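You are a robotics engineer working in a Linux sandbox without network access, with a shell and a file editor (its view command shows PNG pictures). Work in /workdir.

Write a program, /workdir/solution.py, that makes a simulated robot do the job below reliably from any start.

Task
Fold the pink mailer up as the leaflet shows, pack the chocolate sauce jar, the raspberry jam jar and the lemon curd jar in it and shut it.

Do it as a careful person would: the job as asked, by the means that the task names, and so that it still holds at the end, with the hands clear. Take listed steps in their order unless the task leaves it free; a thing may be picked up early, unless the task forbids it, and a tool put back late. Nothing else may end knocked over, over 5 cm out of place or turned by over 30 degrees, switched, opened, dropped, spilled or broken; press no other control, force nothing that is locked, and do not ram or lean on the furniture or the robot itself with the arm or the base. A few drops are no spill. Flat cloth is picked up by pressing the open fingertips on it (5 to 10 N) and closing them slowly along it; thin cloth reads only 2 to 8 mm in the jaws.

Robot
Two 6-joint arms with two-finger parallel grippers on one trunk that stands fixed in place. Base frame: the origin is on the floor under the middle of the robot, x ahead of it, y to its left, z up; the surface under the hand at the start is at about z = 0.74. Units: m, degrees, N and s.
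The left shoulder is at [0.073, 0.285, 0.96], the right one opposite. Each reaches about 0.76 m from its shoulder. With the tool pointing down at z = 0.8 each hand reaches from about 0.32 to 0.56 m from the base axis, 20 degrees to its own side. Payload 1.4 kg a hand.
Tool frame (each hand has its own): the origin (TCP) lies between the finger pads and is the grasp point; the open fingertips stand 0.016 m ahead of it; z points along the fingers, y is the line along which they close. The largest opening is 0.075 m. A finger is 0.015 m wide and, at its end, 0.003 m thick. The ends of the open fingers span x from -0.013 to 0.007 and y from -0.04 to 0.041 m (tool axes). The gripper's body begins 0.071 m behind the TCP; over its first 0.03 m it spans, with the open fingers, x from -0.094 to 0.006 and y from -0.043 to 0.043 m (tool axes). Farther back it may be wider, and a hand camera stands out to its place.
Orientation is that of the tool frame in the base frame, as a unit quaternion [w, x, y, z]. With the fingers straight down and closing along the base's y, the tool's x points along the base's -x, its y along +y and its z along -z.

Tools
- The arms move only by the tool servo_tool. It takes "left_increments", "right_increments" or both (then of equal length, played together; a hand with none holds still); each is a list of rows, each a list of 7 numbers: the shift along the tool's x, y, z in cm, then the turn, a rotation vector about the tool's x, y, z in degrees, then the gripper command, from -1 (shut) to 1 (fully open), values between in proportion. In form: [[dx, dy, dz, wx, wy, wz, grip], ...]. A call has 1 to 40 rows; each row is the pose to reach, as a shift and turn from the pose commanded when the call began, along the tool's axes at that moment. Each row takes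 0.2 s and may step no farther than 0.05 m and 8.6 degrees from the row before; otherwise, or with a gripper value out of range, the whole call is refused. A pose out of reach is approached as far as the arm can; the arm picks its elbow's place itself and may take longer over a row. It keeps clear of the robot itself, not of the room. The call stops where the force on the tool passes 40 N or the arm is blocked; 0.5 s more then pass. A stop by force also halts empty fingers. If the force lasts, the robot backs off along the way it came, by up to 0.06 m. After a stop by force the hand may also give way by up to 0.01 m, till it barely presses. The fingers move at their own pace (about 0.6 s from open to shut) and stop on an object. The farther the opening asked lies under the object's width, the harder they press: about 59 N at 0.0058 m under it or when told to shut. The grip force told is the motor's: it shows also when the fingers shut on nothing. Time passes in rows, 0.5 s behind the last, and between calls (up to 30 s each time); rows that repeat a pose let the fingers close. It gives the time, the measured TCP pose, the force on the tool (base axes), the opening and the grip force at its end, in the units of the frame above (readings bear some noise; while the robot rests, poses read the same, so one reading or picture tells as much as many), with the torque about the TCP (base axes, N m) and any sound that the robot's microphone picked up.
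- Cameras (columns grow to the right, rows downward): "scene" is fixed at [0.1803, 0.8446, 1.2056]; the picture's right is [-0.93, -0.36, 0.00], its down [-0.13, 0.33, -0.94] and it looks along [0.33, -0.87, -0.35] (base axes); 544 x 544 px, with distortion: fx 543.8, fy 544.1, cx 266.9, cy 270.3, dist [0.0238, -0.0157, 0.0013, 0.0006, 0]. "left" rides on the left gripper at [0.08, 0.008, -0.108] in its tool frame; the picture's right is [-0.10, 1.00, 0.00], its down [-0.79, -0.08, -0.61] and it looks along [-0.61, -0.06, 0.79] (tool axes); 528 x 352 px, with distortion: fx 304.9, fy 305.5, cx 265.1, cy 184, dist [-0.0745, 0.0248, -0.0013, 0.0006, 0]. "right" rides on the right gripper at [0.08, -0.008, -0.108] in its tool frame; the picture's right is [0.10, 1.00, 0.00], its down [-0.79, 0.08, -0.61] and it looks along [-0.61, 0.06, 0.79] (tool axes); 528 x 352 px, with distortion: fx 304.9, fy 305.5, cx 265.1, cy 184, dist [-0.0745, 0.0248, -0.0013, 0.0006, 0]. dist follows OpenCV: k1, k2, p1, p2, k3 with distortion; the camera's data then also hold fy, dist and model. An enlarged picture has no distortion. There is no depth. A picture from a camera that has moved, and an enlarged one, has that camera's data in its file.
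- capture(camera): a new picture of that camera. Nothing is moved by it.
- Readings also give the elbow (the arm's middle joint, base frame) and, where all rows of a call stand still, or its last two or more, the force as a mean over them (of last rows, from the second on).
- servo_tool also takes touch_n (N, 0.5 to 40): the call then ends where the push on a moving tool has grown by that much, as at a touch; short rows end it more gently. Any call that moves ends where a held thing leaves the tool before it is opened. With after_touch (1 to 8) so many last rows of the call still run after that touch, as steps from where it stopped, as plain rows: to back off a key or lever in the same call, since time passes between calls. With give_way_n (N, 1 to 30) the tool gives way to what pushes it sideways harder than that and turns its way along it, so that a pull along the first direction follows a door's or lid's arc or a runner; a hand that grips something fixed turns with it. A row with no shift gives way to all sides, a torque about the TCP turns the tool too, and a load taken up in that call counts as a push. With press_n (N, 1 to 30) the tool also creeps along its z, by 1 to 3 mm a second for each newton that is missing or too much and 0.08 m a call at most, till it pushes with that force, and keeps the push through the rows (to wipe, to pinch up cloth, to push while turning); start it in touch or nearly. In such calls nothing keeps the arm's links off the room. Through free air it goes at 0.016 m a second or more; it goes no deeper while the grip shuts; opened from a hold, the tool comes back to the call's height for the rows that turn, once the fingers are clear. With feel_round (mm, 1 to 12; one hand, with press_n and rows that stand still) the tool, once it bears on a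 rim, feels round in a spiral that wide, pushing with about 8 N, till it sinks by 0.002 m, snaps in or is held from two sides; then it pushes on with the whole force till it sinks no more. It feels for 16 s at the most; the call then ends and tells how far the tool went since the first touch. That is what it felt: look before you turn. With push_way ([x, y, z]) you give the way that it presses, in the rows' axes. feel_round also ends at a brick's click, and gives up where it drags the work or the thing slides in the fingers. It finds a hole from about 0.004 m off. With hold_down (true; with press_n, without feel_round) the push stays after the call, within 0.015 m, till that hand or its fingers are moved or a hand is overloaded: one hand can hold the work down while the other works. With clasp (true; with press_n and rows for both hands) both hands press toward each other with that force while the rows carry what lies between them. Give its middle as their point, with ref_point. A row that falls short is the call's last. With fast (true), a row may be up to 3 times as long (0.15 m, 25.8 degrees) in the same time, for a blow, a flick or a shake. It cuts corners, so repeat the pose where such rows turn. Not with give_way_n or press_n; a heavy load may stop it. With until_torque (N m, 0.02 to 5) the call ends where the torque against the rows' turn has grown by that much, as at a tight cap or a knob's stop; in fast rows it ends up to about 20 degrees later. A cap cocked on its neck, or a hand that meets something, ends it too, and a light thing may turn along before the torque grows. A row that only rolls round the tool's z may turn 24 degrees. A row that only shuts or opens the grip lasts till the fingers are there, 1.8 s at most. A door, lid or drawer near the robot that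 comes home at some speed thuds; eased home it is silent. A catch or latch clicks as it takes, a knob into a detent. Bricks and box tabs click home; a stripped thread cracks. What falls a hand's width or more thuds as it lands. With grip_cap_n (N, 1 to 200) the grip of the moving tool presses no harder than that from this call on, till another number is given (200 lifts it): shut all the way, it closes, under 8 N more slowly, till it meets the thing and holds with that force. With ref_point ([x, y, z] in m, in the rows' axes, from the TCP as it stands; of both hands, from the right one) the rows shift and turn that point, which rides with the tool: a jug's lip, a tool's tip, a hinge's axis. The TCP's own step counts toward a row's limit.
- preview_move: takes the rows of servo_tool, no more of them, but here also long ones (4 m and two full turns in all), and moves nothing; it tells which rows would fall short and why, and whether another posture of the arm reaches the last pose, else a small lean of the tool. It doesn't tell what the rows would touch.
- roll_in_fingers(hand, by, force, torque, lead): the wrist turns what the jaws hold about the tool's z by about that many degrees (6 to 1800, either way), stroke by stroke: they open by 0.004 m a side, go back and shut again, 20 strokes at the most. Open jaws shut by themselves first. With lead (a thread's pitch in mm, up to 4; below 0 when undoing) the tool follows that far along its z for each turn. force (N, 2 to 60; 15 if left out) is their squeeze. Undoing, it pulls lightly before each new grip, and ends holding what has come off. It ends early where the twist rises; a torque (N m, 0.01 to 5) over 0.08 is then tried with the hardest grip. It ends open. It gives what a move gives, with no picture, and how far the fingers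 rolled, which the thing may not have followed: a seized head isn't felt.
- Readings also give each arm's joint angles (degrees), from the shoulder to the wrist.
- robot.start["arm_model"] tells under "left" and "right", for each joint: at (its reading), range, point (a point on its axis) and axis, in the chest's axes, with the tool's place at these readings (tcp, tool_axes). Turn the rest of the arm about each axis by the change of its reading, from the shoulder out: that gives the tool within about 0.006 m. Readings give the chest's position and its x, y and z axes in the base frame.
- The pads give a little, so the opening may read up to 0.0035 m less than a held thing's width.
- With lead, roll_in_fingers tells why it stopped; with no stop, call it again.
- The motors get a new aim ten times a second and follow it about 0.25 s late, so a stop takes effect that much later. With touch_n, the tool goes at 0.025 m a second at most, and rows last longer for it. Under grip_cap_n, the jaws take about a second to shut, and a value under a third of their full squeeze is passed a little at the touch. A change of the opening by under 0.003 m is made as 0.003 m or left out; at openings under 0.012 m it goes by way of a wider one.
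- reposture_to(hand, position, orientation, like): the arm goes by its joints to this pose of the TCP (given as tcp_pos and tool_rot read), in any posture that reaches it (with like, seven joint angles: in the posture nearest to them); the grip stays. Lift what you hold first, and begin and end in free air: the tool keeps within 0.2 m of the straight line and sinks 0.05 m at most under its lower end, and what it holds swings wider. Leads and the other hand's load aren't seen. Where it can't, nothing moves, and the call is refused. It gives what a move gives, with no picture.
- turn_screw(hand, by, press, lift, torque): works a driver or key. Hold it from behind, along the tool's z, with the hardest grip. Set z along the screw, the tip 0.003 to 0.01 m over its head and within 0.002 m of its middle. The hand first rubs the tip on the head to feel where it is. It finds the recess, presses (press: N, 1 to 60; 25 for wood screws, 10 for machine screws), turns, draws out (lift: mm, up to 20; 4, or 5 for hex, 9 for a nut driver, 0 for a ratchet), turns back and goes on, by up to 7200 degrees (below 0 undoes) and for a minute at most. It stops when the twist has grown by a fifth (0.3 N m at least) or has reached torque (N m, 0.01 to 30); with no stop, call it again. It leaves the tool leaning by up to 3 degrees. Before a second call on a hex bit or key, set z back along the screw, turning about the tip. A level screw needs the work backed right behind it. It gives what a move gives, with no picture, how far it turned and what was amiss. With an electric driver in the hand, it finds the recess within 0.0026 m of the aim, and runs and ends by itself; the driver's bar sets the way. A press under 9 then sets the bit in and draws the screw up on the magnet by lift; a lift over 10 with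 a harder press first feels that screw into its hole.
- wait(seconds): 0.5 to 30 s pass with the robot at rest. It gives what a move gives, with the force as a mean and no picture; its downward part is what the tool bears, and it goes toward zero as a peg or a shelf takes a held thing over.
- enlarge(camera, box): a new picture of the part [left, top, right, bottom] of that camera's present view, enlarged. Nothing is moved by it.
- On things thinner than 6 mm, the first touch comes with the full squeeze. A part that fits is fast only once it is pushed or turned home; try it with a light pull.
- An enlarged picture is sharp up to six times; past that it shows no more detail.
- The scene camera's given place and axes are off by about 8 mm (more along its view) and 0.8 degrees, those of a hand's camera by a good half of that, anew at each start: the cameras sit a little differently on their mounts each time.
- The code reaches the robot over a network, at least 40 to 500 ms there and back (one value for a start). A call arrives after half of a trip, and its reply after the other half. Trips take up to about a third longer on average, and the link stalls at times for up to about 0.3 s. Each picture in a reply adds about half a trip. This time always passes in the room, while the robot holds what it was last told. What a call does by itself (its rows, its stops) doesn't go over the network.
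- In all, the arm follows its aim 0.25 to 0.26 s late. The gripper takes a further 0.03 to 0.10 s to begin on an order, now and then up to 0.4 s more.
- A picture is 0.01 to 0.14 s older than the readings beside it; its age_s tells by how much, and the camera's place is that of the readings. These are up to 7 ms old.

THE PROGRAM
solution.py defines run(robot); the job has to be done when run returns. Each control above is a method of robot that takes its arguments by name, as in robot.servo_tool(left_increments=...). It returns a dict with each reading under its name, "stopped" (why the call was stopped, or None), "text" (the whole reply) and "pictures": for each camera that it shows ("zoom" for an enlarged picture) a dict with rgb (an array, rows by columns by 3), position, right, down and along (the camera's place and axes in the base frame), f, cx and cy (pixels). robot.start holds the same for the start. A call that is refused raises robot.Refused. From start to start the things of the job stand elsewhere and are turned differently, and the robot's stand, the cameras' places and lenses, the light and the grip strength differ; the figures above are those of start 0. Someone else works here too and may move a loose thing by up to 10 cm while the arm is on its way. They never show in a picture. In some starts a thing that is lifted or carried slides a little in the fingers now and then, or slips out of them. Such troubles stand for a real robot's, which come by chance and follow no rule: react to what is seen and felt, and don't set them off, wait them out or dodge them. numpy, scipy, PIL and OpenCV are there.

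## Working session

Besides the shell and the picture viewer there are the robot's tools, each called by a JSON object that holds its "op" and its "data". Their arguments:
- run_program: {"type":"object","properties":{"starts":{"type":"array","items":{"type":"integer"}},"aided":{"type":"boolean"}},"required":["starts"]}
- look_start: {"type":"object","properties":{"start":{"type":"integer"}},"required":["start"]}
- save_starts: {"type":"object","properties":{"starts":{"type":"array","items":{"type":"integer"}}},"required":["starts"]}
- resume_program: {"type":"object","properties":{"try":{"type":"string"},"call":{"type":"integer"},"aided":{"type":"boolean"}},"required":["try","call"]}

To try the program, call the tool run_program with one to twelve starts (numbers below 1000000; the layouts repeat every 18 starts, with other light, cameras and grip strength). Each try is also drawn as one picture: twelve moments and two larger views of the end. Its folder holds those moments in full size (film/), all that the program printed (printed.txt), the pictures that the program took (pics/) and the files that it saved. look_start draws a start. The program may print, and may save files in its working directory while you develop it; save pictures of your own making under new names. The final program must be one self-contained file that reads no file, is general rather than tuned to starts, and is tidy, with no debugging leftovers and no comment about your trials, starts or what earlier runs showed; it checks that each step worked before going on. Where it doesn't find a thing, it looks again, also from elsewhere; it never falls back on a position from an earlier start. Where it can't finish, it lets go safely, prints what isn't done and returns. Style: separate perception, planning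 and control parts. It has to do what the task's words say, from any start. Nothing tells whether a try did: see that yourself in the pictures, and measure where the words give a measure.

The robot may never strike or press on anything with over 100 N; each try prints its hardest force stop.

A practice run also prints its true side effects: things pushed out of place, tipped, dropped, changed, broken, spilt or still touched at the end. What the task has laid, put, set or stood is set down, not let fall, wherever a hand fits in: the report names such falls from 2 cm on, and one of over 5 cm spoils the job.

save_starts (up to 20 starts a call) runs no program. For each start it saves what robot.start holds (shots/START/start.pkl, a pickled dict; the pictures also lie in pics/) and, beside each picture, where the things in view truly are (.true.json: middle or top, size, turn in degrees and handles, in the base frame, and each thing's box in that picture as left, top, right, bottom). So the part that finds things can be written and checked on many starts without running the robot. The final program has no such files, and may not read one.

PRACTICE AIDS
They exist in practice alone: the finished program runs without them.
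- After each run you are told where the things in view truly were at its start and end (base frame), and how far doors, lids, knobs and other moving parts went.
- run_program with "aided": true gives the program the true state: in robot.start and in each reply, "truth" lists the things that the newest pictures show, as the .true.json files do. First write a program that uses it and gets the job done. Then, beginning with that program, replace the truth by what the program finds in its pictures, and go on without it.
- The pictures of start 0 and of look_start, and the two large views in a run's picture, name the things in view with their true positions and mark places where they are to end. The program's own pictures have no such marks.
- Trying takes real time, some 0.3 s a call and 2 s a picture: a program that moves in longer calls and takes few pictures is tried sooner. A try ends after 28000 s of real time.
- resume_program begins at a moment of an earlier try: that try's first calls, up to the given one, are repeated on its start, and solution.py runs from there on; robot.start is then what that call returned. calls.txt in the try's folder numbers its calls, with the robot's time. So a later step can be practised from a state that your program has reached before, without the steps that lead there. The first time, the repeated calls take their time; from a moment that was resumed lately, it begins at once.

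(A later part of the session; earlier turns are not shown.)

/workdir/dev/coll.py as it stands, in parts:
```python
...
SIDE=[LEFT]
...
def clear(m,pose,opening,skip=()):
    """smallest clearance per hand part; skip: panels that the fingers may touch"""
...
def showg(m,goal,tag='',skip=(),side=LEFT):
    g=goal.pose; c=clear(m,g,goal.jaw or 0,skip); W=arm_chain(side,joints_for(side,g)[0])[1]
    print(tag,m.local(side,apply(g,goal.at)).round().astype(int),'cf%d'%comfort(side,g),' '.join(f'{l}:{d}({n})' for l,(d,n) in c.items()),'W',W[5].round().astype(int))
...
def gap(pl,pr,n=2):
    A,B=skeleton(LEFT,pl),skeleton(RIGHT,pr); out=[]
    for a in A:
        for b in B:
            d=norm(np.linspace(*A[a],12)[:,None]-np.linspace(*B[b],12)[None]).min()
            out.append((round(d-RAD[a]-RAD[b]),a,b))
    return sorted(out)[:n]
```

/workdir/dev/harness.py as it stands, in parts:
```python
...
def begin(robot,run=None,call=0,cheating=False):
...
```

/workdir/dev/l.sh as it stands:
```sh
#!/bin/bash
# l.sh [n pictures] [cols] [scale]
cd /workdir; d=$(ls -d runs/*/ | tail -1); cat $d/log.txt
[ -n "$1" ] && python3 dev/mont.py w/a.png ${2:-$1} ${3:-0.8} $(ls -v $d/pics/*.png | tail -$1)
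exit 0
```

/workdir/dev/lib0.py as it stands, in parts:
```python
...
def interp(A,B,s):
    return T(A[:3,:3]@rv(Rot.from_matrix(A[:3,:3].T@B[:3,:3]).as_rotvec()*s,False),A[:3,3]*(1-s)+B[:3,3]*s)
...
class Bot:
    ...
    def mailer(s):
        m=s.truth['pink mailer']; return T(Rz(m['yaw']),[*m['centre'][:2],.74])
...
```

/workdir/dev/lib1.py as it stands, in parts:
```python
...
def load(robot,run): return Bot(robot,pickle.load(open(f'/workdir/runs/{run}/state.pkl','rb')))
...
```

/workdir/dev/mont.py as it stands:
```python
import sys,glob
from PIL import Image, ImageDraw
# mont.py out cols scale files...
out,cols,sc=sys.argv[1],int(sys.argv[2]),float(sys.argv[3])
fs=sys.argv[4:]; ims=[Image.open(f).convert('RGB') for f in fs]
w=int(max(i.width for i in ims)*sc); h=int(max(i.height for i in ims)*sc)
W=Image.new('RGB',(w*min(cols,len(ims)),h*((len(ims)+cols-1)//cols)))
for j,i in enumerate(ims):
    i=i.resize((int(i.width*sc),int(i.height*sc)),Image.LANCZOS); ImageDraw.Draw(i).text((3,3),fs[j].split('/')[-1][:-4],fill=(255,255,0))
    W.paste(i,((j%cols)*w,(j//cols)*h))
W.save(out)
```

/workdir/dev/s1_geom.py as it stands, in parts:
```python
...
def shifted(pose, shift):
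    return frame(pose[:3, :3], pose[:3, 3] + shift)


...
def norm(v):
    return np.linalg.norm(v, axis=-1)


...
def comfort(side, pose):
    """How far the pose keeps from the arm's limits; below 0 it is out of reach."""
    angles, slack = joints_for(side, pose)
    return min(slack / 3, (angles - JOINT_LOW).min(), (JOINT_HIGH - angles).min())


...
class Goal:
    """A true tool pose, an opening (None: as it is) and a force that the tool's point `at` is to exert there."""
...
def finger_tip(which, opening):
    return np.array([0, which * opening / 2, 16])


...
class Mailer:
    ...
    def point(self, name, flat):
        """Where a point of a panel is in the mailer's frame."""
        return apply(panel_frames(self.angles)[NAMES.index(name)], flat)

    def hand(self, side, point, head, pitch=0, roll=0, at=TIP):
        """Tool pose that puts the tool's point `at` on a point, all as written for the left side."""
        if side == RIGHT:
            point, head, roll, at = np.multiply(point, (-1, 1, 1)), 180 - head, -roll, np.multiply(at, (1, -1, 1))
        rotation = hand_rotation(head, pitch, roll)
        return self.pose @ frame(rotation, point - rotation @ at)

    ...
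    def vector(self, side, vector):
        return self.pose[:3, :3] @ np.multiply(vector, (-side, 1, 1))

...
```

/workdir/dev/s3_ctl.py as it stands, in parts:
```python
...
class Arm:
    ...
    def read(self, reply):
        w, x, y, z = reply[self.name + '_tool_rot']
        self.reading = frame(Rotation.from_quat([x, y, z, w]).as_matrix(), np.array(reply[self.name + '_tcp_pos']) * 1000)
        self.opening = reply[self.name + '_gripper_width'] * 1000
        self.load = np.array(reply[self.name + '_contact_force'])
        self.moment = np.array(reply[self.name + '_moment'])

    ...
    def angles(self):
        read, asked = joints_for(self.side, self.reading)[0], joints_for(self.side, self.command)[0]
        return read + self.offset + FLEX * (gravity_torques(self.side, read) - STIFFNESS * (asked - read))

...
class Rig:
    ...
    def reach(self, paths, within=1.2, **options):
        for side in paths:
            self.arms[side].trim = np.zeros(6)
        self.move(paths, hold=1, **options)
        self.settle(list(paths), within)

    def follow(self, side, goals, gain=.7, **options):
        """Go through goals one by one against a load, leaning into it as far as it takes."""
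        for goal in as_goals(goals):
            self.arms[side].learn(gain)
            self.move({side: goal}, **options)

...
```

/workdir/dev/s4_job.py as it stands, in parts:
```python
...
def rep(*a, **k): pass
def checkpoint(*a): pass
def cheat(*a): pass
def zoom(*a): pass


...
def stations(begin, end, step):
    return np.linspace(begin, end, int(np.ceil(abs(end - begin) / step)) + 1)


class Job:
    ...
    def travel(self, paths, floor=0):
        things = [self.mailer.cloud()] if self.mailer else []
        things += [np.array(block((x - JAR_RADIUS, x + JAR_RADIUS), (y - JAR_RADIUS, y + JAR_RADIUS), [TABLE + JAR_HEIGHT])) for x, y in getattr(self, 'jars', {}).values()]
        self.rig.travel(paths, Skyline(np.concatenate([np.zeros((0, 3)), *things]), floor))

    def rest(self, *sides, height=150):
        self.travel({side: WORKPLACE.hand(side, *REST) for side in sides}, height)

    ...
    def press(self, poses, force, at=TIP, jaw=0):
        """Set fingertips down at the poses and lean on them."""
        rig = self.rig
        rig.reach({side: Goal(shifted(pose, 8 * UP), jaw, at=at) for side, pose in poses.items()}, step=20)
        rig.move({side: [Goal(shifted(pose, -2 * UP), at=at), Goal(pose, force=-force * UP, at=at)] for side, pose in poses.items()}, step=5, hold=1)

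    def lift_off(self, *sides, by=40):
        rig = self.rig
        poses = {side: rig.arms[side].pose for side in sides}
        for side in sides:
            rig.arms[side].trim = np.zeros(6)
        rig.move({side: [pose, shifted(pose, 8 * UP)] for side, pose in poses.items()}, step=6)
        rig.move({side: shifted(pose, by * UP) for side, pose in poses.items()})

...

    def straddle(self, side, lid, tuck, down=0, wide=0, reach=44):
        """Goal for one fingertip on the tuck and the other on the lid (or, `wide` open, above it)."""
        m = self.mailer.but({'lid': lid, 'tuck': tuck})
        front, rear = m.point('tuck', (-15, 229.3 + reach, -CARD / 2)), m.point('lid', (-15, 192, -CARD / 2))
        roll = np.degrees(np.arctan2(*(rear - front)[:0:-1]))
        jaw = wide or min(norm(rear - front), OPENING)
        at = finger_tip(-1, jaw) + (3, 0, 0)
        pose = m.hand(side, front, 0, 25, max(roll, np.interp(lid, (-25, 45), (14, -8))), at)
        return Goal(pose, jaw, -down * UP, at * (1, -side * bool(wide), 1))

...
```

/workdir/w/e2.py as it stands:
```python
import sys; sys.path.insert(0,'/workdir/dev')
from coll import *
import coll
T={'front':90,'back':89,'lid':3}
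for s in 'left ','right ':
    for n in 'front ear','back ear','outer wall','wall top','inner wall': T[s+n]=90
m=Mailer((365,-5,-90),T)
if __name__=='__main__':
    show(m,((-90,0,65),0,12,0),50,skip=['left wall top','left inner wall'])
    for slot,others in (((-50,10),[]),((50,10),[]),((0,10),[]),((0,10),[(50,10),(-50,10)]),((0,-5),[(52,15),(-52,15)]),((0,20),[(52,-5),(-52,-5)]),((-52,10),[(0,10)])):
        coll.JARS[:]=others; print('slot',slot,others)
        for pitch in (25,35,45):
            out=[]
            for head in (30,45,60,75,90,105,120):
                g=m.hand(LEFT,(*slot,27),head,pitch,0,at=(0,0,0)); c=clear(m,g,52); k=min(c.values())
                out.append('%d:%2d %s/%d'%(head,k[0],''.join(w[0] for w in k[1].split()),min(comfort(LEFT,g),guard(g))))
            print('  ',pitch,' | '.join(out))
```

{"op": "resume_program", "data": {"try": "053_start9", "call": 644, "aided": true}}

```text
start 9: the program ran to its end; ended at 1127 s after 36 calls; force stops 0; side effects: none; picture: runs/055_start9/film.png
truly, at the start (base frame, m): pink mailer middle [0.32, 0.003, 0.741], turned -96.0 degrees; chocolate sauce jar middle [0.465, -0.246, 0.759], turned 82.0 degrees; pink mailer inside top [0.324, 0.003, 0.743], turned -96.0 degrees; raspberry jam jar middle [0.472, 0.331, 0.759], turned -133.0 degrees; lemon curd jar middle [0.571, -0.195, 0.759], turned -107.0 degrees; pink mailer left outer wall middle [0.333, 0.137, 0.741], turned to -0.0 degrees (shut 90.0, open 0.0); pink mailer left wall top middle [0.337, 0.172, 0.741], turned to 0.0 degrees (shut 90.0, open 0.0); pink mailer left front ear middle [0.246, 0.136, 0.741], turned to -0.0 degrees (shut 90.0, open 0.0); pink mailer left inner wall middle [0.341, 0.206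, 0.741], turned to 0.0 degrees (shut 90.0, open 0.0); pink mailer left back ear middle [0.419, 0.119, 0.741], turned to 0.0 degrees (shut 90.0, open 0.0); pink mailer front wall middle [0.232, 0.012, 0.741], turned to 0.0 degrees (shut 90.0, open 0.0); pink mailer back wall middle [0.407, -0.006, 0.741], turned to -0.0 degrees (shut 90.0, open 0.0); pink mailer left lid wing middle [0.505, 0.1, 0.741], turned to 0.0 degrees (shut 90.0, open 0.0); pink mailer right inner wall middle [0.299, -0.2, 0.741], turned to 0.0 degrees (shut 90.0, open 0.0); pink mailer lid middle [0.493, -0.015, 0.741], turned to -0.0 degrees (shut 90.0, open 0.0); pink mailer right wall top middle [0.302, -0.166, 0.741], turned to 0.0 degrees (shut 90.0, open 0.0)
truly, at the end (base frame, m): pink mailer middle [0.413, -0.025, 0.741], turned -92.0 degrees; chocolate sauce jar middle [0.41, -0.031, 0.762], turned 173.0 degrees; pink mailer inside top [0.417, -0.025, 0.743], turned -92.0 degrees; raspberry jam jar middle [0.409, 0.025, 0.762], turned 131.0 degrees; lemon curd jar middle [0.408, -0.083, 0.762], turned -18.0 degrees; pink mailer right lid wing middle [0.407, -0.114, 0.818], turned to 94.8 degrees (shut 90.0, open 0.0); pink mailer right wall top middle [0.41, -0.125, 0.804], turned to 92.2 degrees (shut 90.0, open 0.0); pink mailer right outer wall middle [0.41, -0.128, 0.773], turned to 89.6 degrees (shut 90.0, open 0.0); pink mailer right inner wall middle [0.41, -0.121, 0.773], turned to 87.2 degrees (shut 90.0, open 0.0); pink mailer right back ear middle [0.441, -0.126, 0.771], turned to 89.5 degrees (shut 90.0, open 0.0); pink mailer left lid wing middle [0.413, 0.068, 0.818], turned to 88.2 degrees (shut 90.0, open 0.0); pink mailer tuck flap middle [0.352, -0.023, 0.867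], turned to 38.7 degrees (shut 90.0, open 0.0); pink mailer left wall top middle [0.417, 0.076, 0.805], turned to 86.5 degrees (shut 90.0, open 0.0); pink mailer left front ear middle [0.386, 0.077, 0.772], turned to 89.5 degrees (shut 90.0, open 0.0); pink mailer lid middle [0.424, -0.025, 0.837], turned to 53.2 degrees (shut 90.0, open 0.0); pink mailer left outer wall middle [0.417, 0.079, 0.773], turned to 89.6 degrees (shut 90.0, open 0.0)
truly, parts that move: pink mailer left outer wall turns from 90 (shut) to 0 (open) degrees: -0 at the start, -0 to 89.6 on the way, 89.6 at the end; pink mailer left wall top turns from 90 (shut) to 0 (open) degrees: 0 at the start, 0 to 86.6 on the way, 86.5 at the end; pink mailer left front ear turns from 90 (shut) to 0 (open) degrees: -0 at the start, -0 to 89.5 on the way, 89.5 at the end; pink mailer left inner wall turns from 90 (shut) to 0 (open) degrees: 0 at the start, 0 to 92.8 on the way, 92.8 at the end; pink mailer left back ear turns from 90 (shut) to 0 (open) degrees: 0 at the start, 0 to 0 on the way, 0 at the end; pink mailer front wall turns from 90 (shut) to 0 (open) degrees: 0 at the start, 0 to 90.3 on the way, 90.3 at the end; pink mailer back wall turns from 90 (shut) to 0 (open) degrees: -0 at the start, -0 to 91.2 on the way, 91.1 at the end; pink mailer left lid wing turns from 90 (shut) to 0 (open) degrees: 0 at the start, 0 to 88.9 on the way, 88.2 at the end
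```

```bash
cd /workdir; dev/l.sh | grep -v believed; d=$(ls -d runs/*/ | tail -1); python3 dev/mont.py w/a.png 4 0.6 $(ls -v $d/pics/*zoom.png | tail -4)
```

```text
#649 lid -11 l [-14  51 204] miss [ 2 -2  2] w75/0 F [2 3 3] (376 -21 -87) lW:87 lid:-12 rW:95 tuck:56
#650 lid 0 l [-16  20 195] miss [ 3 -2  1] w75/0 F [2 4 3] (376 -21 -87) lW:87 rW:95 tuck:65
#651 lid 12 l [-16 -12 179] miss [4 4 1] w75/0 F [0 0 2] (376 -21 -87) lW:87 lid:13 rW:95 tuck:70
#652 lid 23 l [-16 -31 164] miss [ 4  1 -2] w75/0 F [-1  0  3] (376 -21 -87) lW:87 lid:23 rW:95 tuck:72
#653 lid 35 l [-15 -50 143] miss [ 3  3 -2] w75/0 F [-1 -1  3] (376 -21 -87) lW:87 lid:34 rW:95 tuck:77
#654 lid 47 l [-14 -67 114] miss [2 8 2] w75/0 F [-1  1  2] (376 -21 -87) lW:88 lid:48 rW:95 tuck:78
== CK 656 lowered t=1096.3 (376 -21 -87) lW:88 lid:48 rW:95 tuck:78
#657 tuck 84 l [-13 -65 108] miss [1 6 2] w62/0 F [0 0 2] (379 -22 -87) lW:88 lid:51 rW:95 tuck:80
#658 tuck 94 l [-13 -64 102] miss [ 0 11  2] w58/4 F [0 1 1] (380 -22 -87) lW:88 lid:54 rW:95 tuck:82
#659 tuck 104 l [-10 -56  99] miss [-2  9  2] w52/1 F [2 0 1] (388 -24 -87) lW:88 lid:56 rW:95 tuck:83
#660 tuck 114 l [ -9 -47  95] miss [-3  6  2] w47/0 F [ 2 -1  2] (398 -25 -88) lW:88 lid:58 rW:95 tuck:81
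#661 tuck 124 l [-11 -37  93] miss [-1  4  2] w42/0 F [ 0 -1  2] (407 -25 -90) lW:88 lid:60 rW:95 tuck:78
== CK 663 squeezed t=1102.6 (407 -25 -90) lW:88 lid:60 rW:95 tuck:78
#664 lid 56 l [-11 -40  83] miss [-1  3  0] w42/0 F [1 0 2] (407 -25 -90) lW:88 lid:65 rW:95 tuck:76
#665 lid 62 l [-12 -40  73] miss [0 3 1] w42/0 F [ 0 -1  2] (409 -25 -91) lW:89 lid:70 rW:95 tuck:74
#666 lid 68 l [-13 -40  63] miss [1 2 1] w42/0 F [-1 -1  3] (413 -25 -92) lW:89 lid:75 rW:95 tuck:70
== CK 668 entered t=1106.6 (413 -25 -92) lW:89 lid:75 rW:95 tuck:70
#669 press 70 l [-16  -7  89] miss [ 3 -4  4] w46/0 F [ 0 -1  1] (413 -25 -92) lW:89 lid:76 rW:95 tuck:51
#670 press 72 l [-15  -3  92] miss [ 3 -9 -2] w52/0 F [0 0 2] (414 -25 -92) lW:89 lid:74 rW:95 tuck:50
#671 press 75 l [-14  -2  88] miss [  2 -11  -1] w58/0 F [0 0 1] (414 -25 -92) lW:89 lid:76 rW:95 tuck:50
#672 press 82 l [-14  -2  78] miss [  1 -13   0] w62/0 F [0 0 2] (414 -25 -92) lW:89 lid:83 rW:95 tuck:50
#673 press 90 l [-14  -3  72] miss [  2 -12  -5] w62/0 F [0 0 5] (414 -25 -92) lW:89 lid:86 rW:95 tuck:44
#674 press 92 l [-13  -3  72] miss [  1 -13  -6] w62/0 F [-2  0 11] (414 -25 -92) lW:89 lid:87 rW:95 tuck:38
#676 off l [-13 -31 130] miss [ 0 -2  4] w62/0 F [ 0 -1 -1] (413 -25 -92) lW:88 lid:55 rW:95 tuck:39
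== CK 680 shut t=1126.1 (413 -25 -92) lW:88 lid:53 rW:95 tuck:39
```

View /workdir/w/a.png

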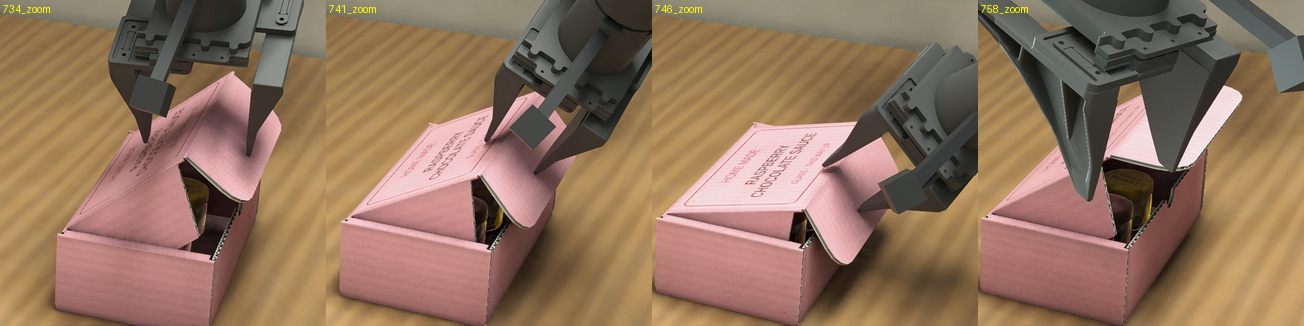

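```bash
cd /workdir; python3 - <<'E'
p='dev/s4_job.py'; s=open(p).read()
s=s[:s.index("    def straddle(")]
s+='''    def straddle(self, side, lid, tuck, push=0, down=0, wide=0):
        """Goal for one fingertip on the tuck and the other on the lid (or, `wide` open, above it)."""
        m = self.mailer.but({'lid': lid, 'tuck': tuck})
        front, rear = m.point('tuck', (-15, 271, -CARD / 2)), m.point('lid', (-15, 196, -CARD / 2))
        roll = np.degrees(np.arctan2(*(rear - front)[:0:-1]))
        jaw = wide or min(norm(rear - front), OPENING)
        at = finger_tip(-1, jaw) + (3, 0, 0)
        pose = m.hand(side, front, 0, 25, max(roll, np.interp(lid, (-25, 45), (14, 4))), at)
        return Goal(pose, jaw, m.vector(side, (0, push, -down)), at * (1, -side, 1))

    def back_up(self, side):
        """Stand a finger on the table against the back wall."""
        rig, m = self.rig, self.mailer

        def stance(y, z):
            return m.hand(side, (-25, y + 22 + OPENING / 2, z), 0, 22, 0, (4, 0, 16))
        self.travel({side: Goal(stance(75, 90), OPENING)})
        rig.reach({side: [stance(75, 10), stance(58, 8)]}, step=15, within=2)
        self.press({side: stance(58, 0)}, 14, (4, 0, 16), OPENING)
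        rep(self, side, 'backing')

    def shut(self, side, top=122, low=46):
        rig, arm, m = self.rig, self.rig.arms[side], self.mailer
        lid, tuck = m.angles['lid'], m.angles['tuck']
        first = self.straddle(side, lid - 2, tuck - 5, wide=OPENING).pose
        self.travel({side: Goal(shifted(first, 30 * UP), OPENING)})
        rig.reach({side: first}, step=15, within=2.5)
        for angle in stations(lid + 8, low, 12):
            rig.follow(side, self.straddle(side, angle, np.interp(angle, (lid, lid + 30), (tuck, 70)), 0, 2.5, OPENING), .5, step=10)
        rep(self, side, 'lid %d' % angle, finger_tip(-1, arm.opening))
        self.mailer = m.but({'lid': low, 'tuck': 70})
        self.back_up(-side)
        checkpoint(self, 'lowered')
        arm.trim = np.zeros(6)
        for angle in stations(80, top, 11):
            rig.follow(side, self.straddle(side, low + 2, angle, np.interp(angle, (70, 105), (1, 4)), 3), .6, step=10, grip_cap_n=25, hold=1)
            rep(self, side, 'tuck %d' % angle, finger_tip(-1, arm.opening))
        checkpoint(self, 'squeezed')
        for angle in (56, 62, 68):
            rig.follow(side, self.straddle(side, angle, top - 4, 3, 4), .5, step=10, hold=1)
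            rep(self, side, 'lid %d' % angle, finger_tip(-1, arm.opening))
        checkpoint(self, 'entered')
        self.press_lid(side)

    def press_lid(self, side):
        rig, arm, m = self.rig, self.rig.arms[side], self.mailer

        def goal(lid, roll, jaw, down):
            at = finger_tip(1, jaw) + (3, 0, 0)
            pose = m.hand(side, m.but({'lid': lid}).point('lid', (-15, 196, -CARD / 2)), 0, 25, roll, at)
            return Goal(pose, jaw, -down * UP, at * (1, -side, 1))
        for step in ((71, 30, 42, 4), (73, 16, 42, 4), (75, 4, 48, 4), (82, -4, 58, 5), (90, -6, 62, 7), (92, -6, 62, 12)):
            rig.follow(side, goal(*step), .3, step=8, hold=1)
            rep(self, side, 'press %d' % step[0], finger_tip(1, arm.opening))
        self.lift_off(side, by=60)
        rep(self, side, 'off')
'''
open(p,'w').write(s)
E
cat > w/e6.py <<'E'
from e2 import *
from s4_job import *
job=Job.__new__(Job); job.mailer=m0=m.but({'left wing':90,'right wing':90})
h=m.hand(RIGHT, (-25, 58 + 22 + OPENING / 2, 0), 0, 22, 0, (4, 0, 16)); coll.SIDE[0]=RIGHT; print(comfort(RIGHT,h),comfort(RIGHT,shifted(h,(17,0,130))),clear(m0.but({'lid':46}),h,75,['table'])); coll.SIDE[0]=LEFT
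for lid,t,w in ((46,70,75),(48,80,0),(48,100,0),(48,122,0),(62,118,0),(68,118,0)):
    g=job.straddle(LEFT,lid,t,wide=w); print(lid,t,round(g.jaw),round(np.degrees(np.arcsin(g.pose[2,1]))),gap(g.pose,h,1),end=' '); showg(m0.but({'lid':lid,'tuck':t}),g,'',skip=['lid','tuck'])
E
cd w; python3 e6.py; cd ..
cat > solution.py <<'E'
import sys; sys.path.insert(0,'/workdir/dev')
from harness import *
import s4_job
@guarded
def run(robot):
    job=begin(robot,'053_start9',644,True); cheat(job); rig=job.rig
    def ck(job,tag): zoom(job,(0,0,80),130); checkpoint(job,tag)
    s4_job.checkpoint=ck
    job.shut(LEFT); job.lift_off(RIGHT,by=90); job.rest(LEFT,RIGHT); ck(job,'shut')
E
```

```text
20.13529641813305 5.745894675427546 {'tip': (18, 'back'), 'finger': (0, 'back'), 'body': (21, 'lid'), 'cam': (51, 'right outer wall'), 'wrist': (75, 'lid')}
46 70 75 4 [(58, 'hand', 'fore')]  [-15 -59 126] cf50 tip:61(front) finger:69(front) body:63(tuck) cam:70(lid) wrist:132(tuck) W [ 331   44 1053]
48 80 60 4 [(66, 'hand', 'fore')]  [-15 -57 115] cf53 tip:50(front) finger:58(front) body:55(tuck) cam:64(lid) wrist:125(tuck) W [ 325   44 1042]
48 100 51 14 [(79, 'hand', 'fore')]  [-15 -47 105] cf59 tip:40(front) finger:47(front) body:49(tuck) cam:59(lid) wrist:119(tuck) W [ 297   44 1031]
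48 122 40 29 [(74, 'finger', 'hand')]  [-15 -32  99] cf47 tip:39(front) finger:42(front) body:46(tuck) cam:57(lid) wrist:117(tuck) W [ 261   44 1011]
62 118 42 40 [(85, 'finger', 'hand')]  [-15 -41  76] cf36 tip:15(front) finger:16(front) body:46(tuck) cam:57(lid) wrist:118(tuck) W [222  44 971]
68 118 42 46 [(88, 'finger', 'hand')]  [-15 -41  66] cf32 tip:7(front) finger:6(front) body:46(tuck) cam:57(lid) wrist:118(tuck) W [205  44 949]
```

{"op": "resume_program", "data": {"try": "053_start9", "call": 644, "aided": true}}

```text
start 9: the program ran to its end; ended at 1140 s after 40 calls; force stops 0; side effects: none; picture: runs/056_start9/film.png
truly, at the start (base frame, m): pink mailer middle [0.32, 0.003, 0.741], turned -96.0 degrees; chocolate sauce jar middle [0.465, -0.246, 0.759], turned 82.0 degrees; pink mailer inside top [0.324, 0.003, 0.743], turned -96.0 degrees; raspberry jam jar middle [0.472, 0.331, 0.759], turned -133.0 degrees; lemon curd jar middle [0.571, -0.195, 0.759], turned -107.0 degrees; pink mailer left outer wall middle [0.333, 0.137, 0.741], turned to -0.0 degrees (shut 90.0, open 0.0); pink mailer left wall top middle [0.337, 0.172, 0.741], turned to 0.0 degrees (shut 90.0, open 0.0); pink mailer left front ear middle [0.246, 0.136, 0.741], turned to -0.0 degrees (shut 90.0, open 0.0); pink mailer left inner wall middle [0.341, 0.206, 0.741], turned to 0.0 degrees (shut 90.0, open 0.0); pink mailer left back ear middle [0.419, 0.119, 0.741], turned to 0.0 degrees (shut 90.0, open 0.0); pink mailer front wall middle [0.232, 0.012, 0.741], turned to 0.0 degrees (shut 90.0, open 0.0); pink mailer back wall middle [0.407, -0.006, 0.741], turned to -0.0 degrees (shut 90.0, open 0.0); pink mailer left lid wing middle [0.505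, 0.1, 0.741], turned to 0.0 degrees (shut 90.0, open 0.0); pink mailer right inner wall middle [0.299, -0.2, 0.741], turned to 0.0 degrees (shut 90.0, open 0.0); pink mailer lid middle [0.493, -0.015, 0.741], turned to -0.0 degrees (shut 90.0, open 0.0); pink mailer right wall top middle [0.302, -0.166, 0.741], turned to 0.0 degrees (shut 90.0, open 0.0)
truly, at the end (base frame, m): pink mailer middle [0.376, -0.021, 0.741], turned -86.0 degrees; chocolate sauce jar middle [0.377, -0.027, 0.762], turned 179.0 degrees; raspberry jam jar middle [0.37, 0.028, 0.762], turned 137.0 degrees; lemon curd jar middle [0.379, -0.079, 0.762], turned -12.0 degrees; pink mailer right wall top middle [0.382, -0.121, 0.804], turned to 92.2 degrees (shut 90.0, open 0.0); pink mailer right front ear middle [0.35, -0.123, 0.772], turned to 89.5 degrees (shut 90.0, open 0.0); pink mailer right outer wall middle [0.382, -0.124, 0.773], turned to 89.6 degrees (shut 90.0, open 0.0); pink mailer right lid wing middle [0.382, -0.11, 0.779], turned to 94.8 degrees (shut 90.0, open 0.0); pink mailer right inner wall middle [0.382, -0.117, 0.773], turned to 87.1 degrees (shut 90.0, open 0.0); pink mailer left wall top middle [0.369, 0.079, 0.805], turned to 86.5 degrees (shut 90.0, open 0.0); pink mailer right back ear middle [0.413, -0.119, 0.771], turned to 89.5 degrees (shut 90.0, open 0.0); pink mailer left outer wall middle [0.369, 0.083, 0.773], turned to 89.6 degrees (shut 90.0, open 0.0); pink mailer left lid wing middle [0.371, 0.072, 0.779], turned to 89.1 degrees (shut 90.0, open 0.0); pink mailer left inner wall middle [0.369, 0.076, 0.774], turned to 92.8 degrees (shut 90.0, open 0.0); pink mailer lid middle [0.376, -0.021, 0.802], turned to 91.2 degrees (shut 90.0, open 0.0); pink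 mailer front wall middle [0.319, -0.024, 0.773], turned to 89.2 degrees (shut 90.0, open 0.0)
truly, parts that move: pink mailer left outer wall turns from 90 (shut) to 0 (open) degrees: -0 at the start, -0 to 89.6 on the way, 89.6 at the end; pink mailer left wall top turns from 90 (shut) to 0 (open) degrees: 0 at the start, 0 to 86.6 on the way, 86.5 at the end; pink mailer left front ear turns from 90 (shut) to 0 (open) degrees: -0 at the start, -0 to -0 on the way, -0 at the end; pink mailer left inner wall turns from 90 (shut) to 0 (open) degrees: 0 at the start, 0 to 92.8 on the way, 92.8 at the end; pink mailer left back ear turns from 90 (shut) to 0 (open) degrees: 0 at the start, 0 to 0 on the way, 0 at the end; pink mailer front wall turns from 90 (shut) to 0 (open) degrees: 0 at the start, 0 to 89.7 on the way, 89.2 at the end; pink mailer back wall turns from 90 (shut) to 0 (open) degrees: -0 at the start, -0 to 91.2 on the way, 91.2 at the end; pink mailer left lid wing turns from 90 (shut) to 0 (open) degrees: 0 at the start, 0 to 89.1 on the way, 89.1 at the end
```

```bash
cd /workdir; dev/l.sh 4 4 0.6 | grep -v believed
```

```text
#653 lid 46 l [-13 -63 127] miss [ 1  3 -1] w74/0 F [-4 -2  1] (376 -21 -87) lW:88 lid:45 rW:95 tuck:70
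#661 backing r [-19 120   3] miss [-2 -2 -1] w75/0 F [ 1  3 15] (376 -21 -87) lW:88 lid:45 rW:95 tuck:70
== CK 662 lowered t=1108.1 (376 -21 -87) lW:88 lid:45 rW:95 tuck:70
#663 tuck 80 l [-14 -55 115] miss [ 2 -3  0] w60/1 F [ 0 -2  2] (380 -21 -87) lW:88 lid:48 rW:95 tuck:83
#664 tuck 90 l [-14 -53 107] miss [2 0 3] w55/2 F [ 1 -2  3] (380 -21 -88) lW:88 lid:50 rW:95 tuck:91
#665 tuck 101 l [-14 -46 103] miss [ 2 -1  2] w50/1 F [ 0 -2  3] (380 -21 -88) lW:88 lid:49 rW:95 tuck:105
#666 tuck 111 l [-14 -39 102] miss [ 2 -2 -1] w46/1 F [ 1 -2  3] (380 -21 -88) lW:88 lid:48 rW:95 tuck:116
#667 tuck 122 l [-13 -32  99] miss [ 1 -1  0] w39/1 F [ 0 -2  2] (380 -21 -88) lW:88 lid:45 rW:95 tuck:125
== CK 668 squeezed t=1114.7 (380 -21 -88) lW:88 lid:45 rW:95 tuck:125
#669 lid 56 l [-12 -34  91] miss [ 0 -6 -4] w42/2 F [1 0 2] (380 -21 -88) lW:88 lid:48 rW:95 tuck:124
#670 lid 62 l [-11 -38  81] miss [-1 -4 -5] w42/3 F [0 0 2] (380 -21 -88) lW:88 lid:55 rW:95 tuck:124
#671 lid 68 l [-12 -41  69] miss [ 0 -2 -3] w42/3 F [2 1 3] (380 -21 -88) lW:88 lid:62 rW:95 tuck:122
== CK 672 entered t=1119.5 (380 -21 -88) lW:88 lid:63 rW:95 tuck:122
#673 press 71 l [-12 -21  88] miss [0 5 4] w42/2 F [1 2 2] (378 -21 -87) lW:89 lid:73 rW:95 tuck:102
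#674 press 73 l [-12 -21  88] miss [0 5 2] w41/1 F [-1  2  2] (378 -21 -87) lW:89 lid:74 rW:95 tuck:102
#675 press 75 l [-13 -22  85] miss [1 5 3] w48/1 F [-2  1  2] (376 -21 -86) lW:89 lid:76 rW:95 tuck:101
#676 press 82 l [-13 -21  74] miss [0 2 5] w58/0 F [-2 -1  2] (376 -21 -86) lW:89 lid:84 rW:95 tuck:95
#677 press 90 l [-14 -20  65] miss [1 0 3] w62/0 F [1 1 3] (376 -21 -86) lW:89 lid:91 rW:95 tuck:88
#678 press 92 l [-13 -19  65] miss [1 0 0] w62/0 F [ 0  0 11] (376 -21 -86) lW:89 lid:91 rW:95 tuck:88
#680 off l [-16 -51 126] miss [3 1 2] w62/0 F [0 1 0] (376 -21 -86) lW:89 lid:91 rW:95 tuck:88
== CK 684 shut t=1139.8 (376 -21 -86) lW:89 lid:91 rW:95 tuck:88
```

View /workdir/w/a.png

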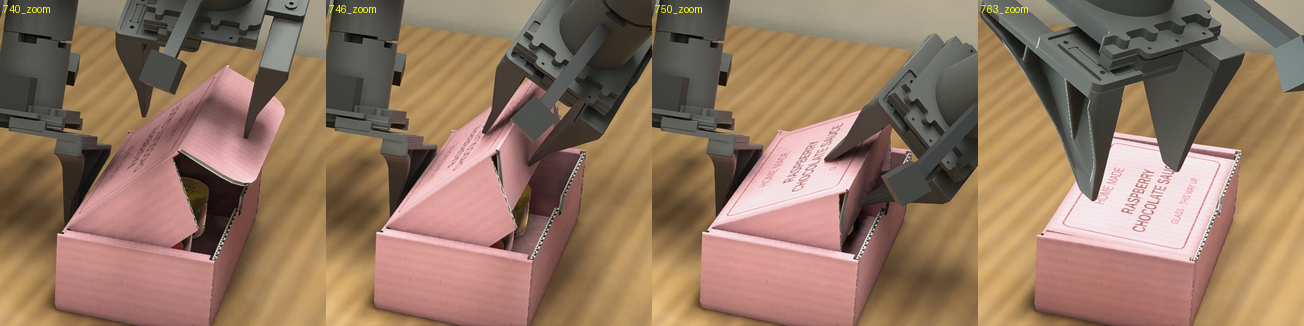

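```bash
cd /workdir
cp -r dev dev_ctx7a; for n in 031 032 033 034 035 036 045 046 047 049; do echo "--- $n"; sed -n '3,$p' runs/${n}_start9/solution.py | grep -v '^def run\|^@guarded'; done; cat runs/036_start9/log.txt | tail -22 | cut -c1-150; stat -c '%y %n' runs/056_start9/solution.py runs/056_start9/film.png runs/056_start9/ck_662.pkl runs/056_start9/ck_684.pkl;  stat -c '%y %n' runs/031_start9/*.pkl runs/031_start9/solution.py
```

```text
--- 031
    job=begin(robot,'024_start9',78,True)
    job.move_jar(RIGHT,jar_true(job,'choc'),(490,-340)); job.move_jar(RIGHT,jar_true(job,'lemon'),(560,-310))
    job.drag(SLANTED); cheat(job); job.drag(SLANTED); job.rest(LEFT); job.observe(RIGHT); checkpoint(job,'slanted')
    job.fold_front(RIGHT); job.observe(RIGHT); checkpoint(job,'front')
    job.hold(LEFT,(-70,-8),15,30,0,56); job.start_back(RIGHT); cheat(job); checkpoint(job,'back started')
    job.raise_back(RIGHT,100); job.withdraw(LEFT,90); job.observe(RIGHT); checkpoint(job,'back 100')
    job.hold(LEFT,(-200,0),20,30,0,70,20); job.raise_back(RIGHT,150); job.withdraw(LEFT,90); job.observe(RIGHT); checkpoint(job,'back 150')
--- 032
    job=begin(robot,'031_start9',128,True)
    job.fold_front(RIGHT); checkpoint(job,'front')
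    job.start_back(RIGHT); job.observe(RIGHT); checkpoint(job,'back started')
    job.hold(LEFT,(-70,-8),15,30,0,56); 
    job.raise_back(RIGHT,100); job.withdraw(LEFT,90); job.observe(RIGHT); checkpoint(job,'back 100')
    job.hold(LEFT,(-200,0),20,30,0,70,20); job.raise_back(RIGHT,150); job.withdraw(LEFT,90); job.observe(RIGHT); checkpoint(job,'back 150')
--- 033
    job=begin(robot,'031_start9',128,True)
    job.fold_front(RIGHT); checkpoint(job,'front')
    job.start_back(RIGHT); job.observe(RIGHT); checkpoint(job,'back started')
    job.hold(LEFT,(-70,-8),15,30,0,56); 
    job.raise_back(RIGHT,100); job.withdraw(LEFT,90); job.observe(RIGHT); checkpoint(job,'back 100')
    job.hold(LEFT,(-200,0),20,30,0,70,20); job.raise_back(RIGHT,150); job.withdraw(LEFT,90); job.observe(RIGHT); checkpoint(job,'back 150')
--- 034
    job=begin(robot,'033_start9',159,True); cheat(job)
    job.start_back(RIGHT); job.observe(RIGHT); checkpoint(job,'back started')
    job.hold(LEFT,(-70,-8),15,30,0,56); 
    job.raise_back(RIGHT,100); job.withdraw(LEFT,90); job.observe(RIGHT); checkpoint(job,'back 100')
    job.hold(LEFT,(-200,0),20,30,0,70,20); job.raise_back(RIGHT,150); job.withdraw(LEFT,90); job.observe(RIGHT); checkpoint(job,'back 150')
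--- 035
    job=begin(robot,'034_start9',186,True); cheat(job)
    job.hold(LEFT,(-70,-14),5,35,5,50); 
    job.raise_back(RIGHT,70); job.withdraw(LEFT,90); job.observe(RIGHT); checkpoint(job,'back 70')
    job.hold(LEFT,(-220,0),0,32,0,70,20); job.raise_back(RIGHT,160); job.observe(RIGHT); checkpoint(job,'back 160')
    job.raise_front(RIGHT,162); job.observe(RIGHT); checkpoint(job,'front 162')
--- 036
    job=begin(robot,'035_start9',248,True); cheat(job); rig=job.rig
    for a in rig.arms.values(): a.astray=False
    rig.anchor(RIGHT,rig.arms[RIGHT].reading); rig.move({RIGHT:rig.arms[RIGHT].goal},hold=1); rep(job,RIGHT,'anchored')
    job.withdraw(LEFT,60)
    job.drag(np.array([378,0,-90])); job.observe(RIGHT); checkpoint(job,'moved')
    job.hold(LEFT,(-200,0),0,32,0,70,16)
    job.fold_ear(RIGHT,'front ear'); job.fold_ear(RIGHT,'back ear'); job.withdraw(LEFT,60); job.observe(RIGHT); checkpoint(job,'right ears')
    job.hold(RIGHT,(-200,0),0,32,0,70,16)
    job.fold_ear(LEFT,'front ear'); job.fold_ear(LEFT,'back ear'); job.withdraw(RIGHT,60); job.observe(LEFT); checkpoint(job,'left ears')
--- 045
    job=begin(robot,'036_start9',270,True); cheat(job); rig=job.rig; job.mailer.angles['back']=74; job.mailer.angles['front']=76
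    job.hold(LEFT,(-200,0),0,32,0,70,16)
    job.fold_ear(RIGHT,'back ear'); job.fold_ear(RIGHT,'front ear'); job.withdraw(LEFT,60); job.observe(RIGHT); checkpoint(job,'right ears')
    job.hold(RIGHT,(-200,0),0,32,0,70,16)
    job.fold_ear(LEFT,'back ear'); job.fold_ear(LEFT,'front ear'); job.withdraw(RIGHT,60); job.observe(LEFT); zoom(job); checkpoint(job,'left ears')
--- 046
    job=begin(robot,'045_start9',358,True); cheat(job); rig=job.rig
    job.raise_side(LEFT); job.let_go(RIGHT); job.observe(LEFT); checkpoint(job,'left up')
    job.raise_side(RIGHT); job.observe(RIGHT); checkpoint(job,'right up')
    job.raise_back(RIGHT,97); job.observe(RIGHT); checkpoint(job,'restored')
    job.roll_side(RIGHT); checkpoint(job,'side rolled')
    rig.grip(RIGHT,40); rep(job,RIGHT,'open'); job.withdraw(RIGHT,80); rig.look(RIGHT); zoom(job); checkpoint(job,'right side')
--- 047
    job=begin(robot,'046_start9',409,True); cheat(job); rig=job.rig
    job.raise_back(RIGHT,97); job.observe(RIGHT); checkpoint(job,'restored')
    job.roll_side(RIGHT); checkpoint(job,'side rolled')
    rig.grip(RIGHT,40); rep(job,RIGHT,'open'); job.withdraw(RIGHT,80); rig.look(RIGHT); zoom(job); checkpoint(job,'right side')
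--- 049
    job=begin(robot,'047_start9',432,True); cheat(job); rig=job.rig
    job.roll_over(RIGHT); checkpoint(job,'side rolled')
    rig.grip(RIGHT,40); rep(job,RIGHT,'open'); job.withdraw(RIGHT,80); rig.look(RIGHT); zoom(job); checkpoint(job,'right side')
#274 hold l [-198    2    6] miss [ 1 -2 -1] w70/0 F [-1  1 19] (362 -9 -93) lfe:-9 lbe:-11 front:81 back:82 lid:6 rbe:-11 rfe:-9
#276 by front ear r [-128  -90   38] miss [ 0  0 -2] w0/40 F [-1  0  0] (362 -9 -93) lfe:-9 lbe:-11 front:80 back:82 lid:6 rbe:-11 rfe:-9
#277 sweep r [-135  -71   39] miss [-2 -1  0] w0/40 F [ 1 -2  0] (362 -9 -93) lfe:-9 lbe:-11 front:84 back:82 lid:6 rbe:-11 rfe:3
#279 sweep r [-137  -53   41] miss [0 4 2] w0/40 F [ 0 -2  0] (362 -9 -93) lfe:-9 lbe:-11 front:97 back:82 lid:6 rbe:-11 rfe:14
#281 sweep r [-125  -40   43] miss [ 5 10  3] w0/40 F [-2 -3  1] (365 -9 -93) lfe:-9 lbe:-11 front:113 back:82 riw:2 lid:6 rwt:2 rbe:-11 row:-6 rfe:16
#283 sweep r [-91 -26  47] miss [-5  1  0] w0/40 F [-2 -2  0] (368 -9 -92) lfe:-9 lbe:-11 front:129 back:82 lid:6 rbe:-11
#285 sweep r [-69 -27  48] miss [-6 -7 -3] w0/40 F [-2 -1  3] (368 -9 -92) lfe:-9 lbe:-11 front:127 back:74 lid:6 rbe:-11
#286 sweep r [-69 -28  48] miss [-6 -6 -3] w0/41 F [0 0 1] (368 -9 -92) lfe:-9 lbe:-11 front:125 back:74 lid:6 rbe:-11
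#287 sprung r [-120  -41   47] miss [-5  8 -2] w0/41 F [ 0 -2  0] (368 -9 -92) lfe:-9 lbe:-11 front:109 back:74 lid:6 rbe:-11 rfe:5
#291 by back ear r [-126   92   38] miss [ 0 -1 -1] w0/40 F [0 0 0] (368 -9 -92) lfe:-9 lbe:-11 front:97 back:74 lid:6 rbe:-11 rfe:2
#292 sweep r [-134   72   38] miss [-3  2  1] w0/41 F [0 3 0] (368 -9 -92) lfe:-9 lbe:-11 front:97 back:74 lid:6 rfe:2
#294 sweep r [-137   50   43] miss [ 1 -2  0] w0/41 F [ 0  3 -2] (366 -9 -93) lfe:-9 lbe:-11 front:97 back:74 lid:6 rbe:16 rfe:2
#296 sweep r [-122   37   46] miss [ 2 -8 -1] w0/40 F [-1  2 -1] (366 -9 -93) lfe:-9 lbe:-11 front:97 back:74 lid:6 rbe:50 row:-3 rfe:2
#298 sweep r [-112   44   48] miss [ 15 -20  -2] w0/40 F [-7  4  0] (364 -8 -93 tilt5) low:4 lfe:-8 lbe:-11 front:97 back:74 lid:6 rbe:59 row:-5 rfe:2
#300 STOP stopped in row 2 (left hand): the force on the tool passed its limit at 40 N (the readings are from after the stop); the commanded pose is n
FAILED "/workdir/dev/s3_ctl.py", line 80, in move
    rows = rows[self.play(rows[:40], options):]
                ~~~~~~~~~^^^^^^^^^^^^^^^^^^^^
  File "/workdir/dev/s3_ctl.py", line 109, in play
    raise Trouble(stopped or 'a pose was out of reach')
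s3_ctl.Trouble: stopped in row 2 (left hand): the force on the tool passed its limit at 40 N (the readings are from after the stop); the commanded pos

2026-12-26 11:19:52.973788934 +0000 runs/056_start9/solution.py
1970-01-01 00:00:00.000000000 +0000 runs/056_start9/film.png
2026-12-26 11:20:29.189957030 +0000 runs/056_start9/ck_662.pkl
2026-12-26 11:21:15.621791954 +0000 runs/056_start9/ck_684.pkl
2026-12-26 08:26:07.940259009 +0000 runs/031_start9/ck_128.pkl
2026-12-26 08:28:15.819734887 +0000 runs/031_start9/ck_159.pkl
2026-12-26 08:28:15.815584107 +0000 runs/031_start9/shots.pkl
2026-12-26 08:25:06.300954393 +0000 runs/031_start9/solution.py
```

```bash
cd /workdir; for d in runs/020_* runs/024_* runs/025_*; do stat -c '%y %n' $d/solution.py $d/*.pkl | sed 's/\.[0-9]* +0000//' | sed -n '1p;$p'; tail -1 $d/calls.txt; done; awk '{print $1,$2}' runs/056_start9/calls.txt | sed -n '1p;20p;50p;78p;128p;159p;186p;248p;270p;358p;409p;514p;583p;644p;684p' | tr '\n' ';'; nproc; free -g | head -2
```

```text
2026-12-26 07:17:50 runs/020_start11/solution.py
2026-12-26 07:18:53 runs/020_start11/trace.pkl
70 90.2 s servo_tool
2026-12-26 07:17:51 runs/020_start7/solution.py
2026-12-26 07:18:58 runs/020_start7/trace.pkl
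70 98.2 s servo_tool
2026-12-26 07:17:51 runs/020_start9/solution.py
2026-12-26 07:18:59 runs/020_start9/trace.pkl
70 99.5 s servo_tool
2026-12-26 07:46:33 runs/024_start9/solution.py
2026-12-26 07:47:53 runs/024_start9/shots.pkl
115 177.5 s capture
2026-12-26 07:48:43 runs/025_start9/solution.py
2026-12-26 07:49:51 runs/025_start9/shots.pkl
113 173.2 s capture
1 3.4;20 33.8;50 80.7;78 117.7;128 189.6;159 294.3;186 337.0;248 448.2;270 481.8;358 616.8;409 698.4;514 863.6;583 989.0;644 1080.0;684 1140.0;2
               total        used        free      shared  buff/cache   available
Mem:               3           0           3           0           0           3
```

```bash
cd /workdir; python3 - <<'E'
import json,glob,numpy as np
names=set()
for k in range(18):
    T={}
    for f in glob.glob(f'shots/{k}/**/*.true.json',recursive=True)+glob.glob(f'shots/{k}/*.true.json'):
        d=json.load(open(f)); d=d if isinstance(d,list) else d.get('things',d)
        for t in d: T[t['name']]=t
    names|=set(T)
    g=lambda n:[ (int(t['centre'][0]*1000),int(t['centre'][1]*1000)) for m,t in T.items() if m.startswith(n)][:1]
    m=T.get('pink mailer'); print(k,g('pink mailer'),m and m['yaw'],g('rasp'),g('choc'),g('lemon'),g('leaf'))
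print([n for n in names if not n.startswith('pink')])
E
ls shots/0 shots/0/pics 2>/dev/null | head; python3 dev/mont.py w/a.png 6 0.42 $(for k in $(seq 0 17); do ls shots/$k/*scene.png shots/$k/pics/*scene.png 2>/dev/null | head -1; done)
```

```text
shots/0:
pics
start.pkl

shots/0/pics:
000_left.json
000_left.png
000_left.true.json
000_right.json
000_right.pngTraceback (most recent call last):
  File "<stdin>", line 10, in <module>
  File "<stdin>", line 9, in <lambda>
KeyError: 'centre'
```

```bash
cd /workdir; python3 - <<'E'
import json,glob,numpy as np
names=set()
for k in range(18):
    T={}
    for f in glob.glob(f'shots/{k}/pics/*.true.json'):
        d=json.load(open(f)); d=d if isinstance(d,list) else d.get('things',d)
        for t in d: T[t['name']]=t
    names|=set(T)
    c=lambda t:t.get('centre') or t.get('middle') or t.get('top')
    g=lambda n:[ (int(c(t)[0]*1000),int(c(t)[1]*1000)) for m,t in T.items() if m.startswith(n)][:1]
    print(k,g('rasp'),g('choc'),g('lemon'),g('leaf'))
print([n for n in names if not n.startswith('pink')])
E
```

```text
0 [(463, 165)] [(418, -403)] [(548, -350)] []
1 [(444, 390)] [(517, -195)] [(612, -186)] []
2 [(402, 393)] [(558, -131)] [(413, -250)] []
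3 [(566, 319)] [(438, -284)] [(668, -158)] []
4 [(463, 165)] [(501, -276)] [(639, -221)] []
5 [(323, 317)] [(579, -252)] [(363, -368)] []
6 [(448, 233)] [(478, -391)] [(565, -253)] []
7 [(366, 314)] [(476, -276)] [(587, -261)] []
8 [(532, 355)] [(445, -166)] [(673, -127)] []
9 [(472, 331)] [(465, -246)] [(571, -195)] []
10 [(398, 117)] [(477, -530)] [(627, -243)] []
11 [(458, 316)] [(430, -247)] [(513, -184)] []
12 [(473, 301)] [(552, -286)] [(482, -317)] []
13 [(450, 220)] [(370, -360)] [(547, -295)] []
14 [(507, 206)] [(583, -331)] [(492, -293)] []
15 [(485, 124)] [(478, -273)] [(496, -522)] []
16 [(487, 166)] [(397, -354)] [(531, -318)] []
17 [(471, 467)] [(574, -261)] [(489, -231)] []
['chocolate sauce jar', 'lemon curd jar', 'raspberry jam jar']
```

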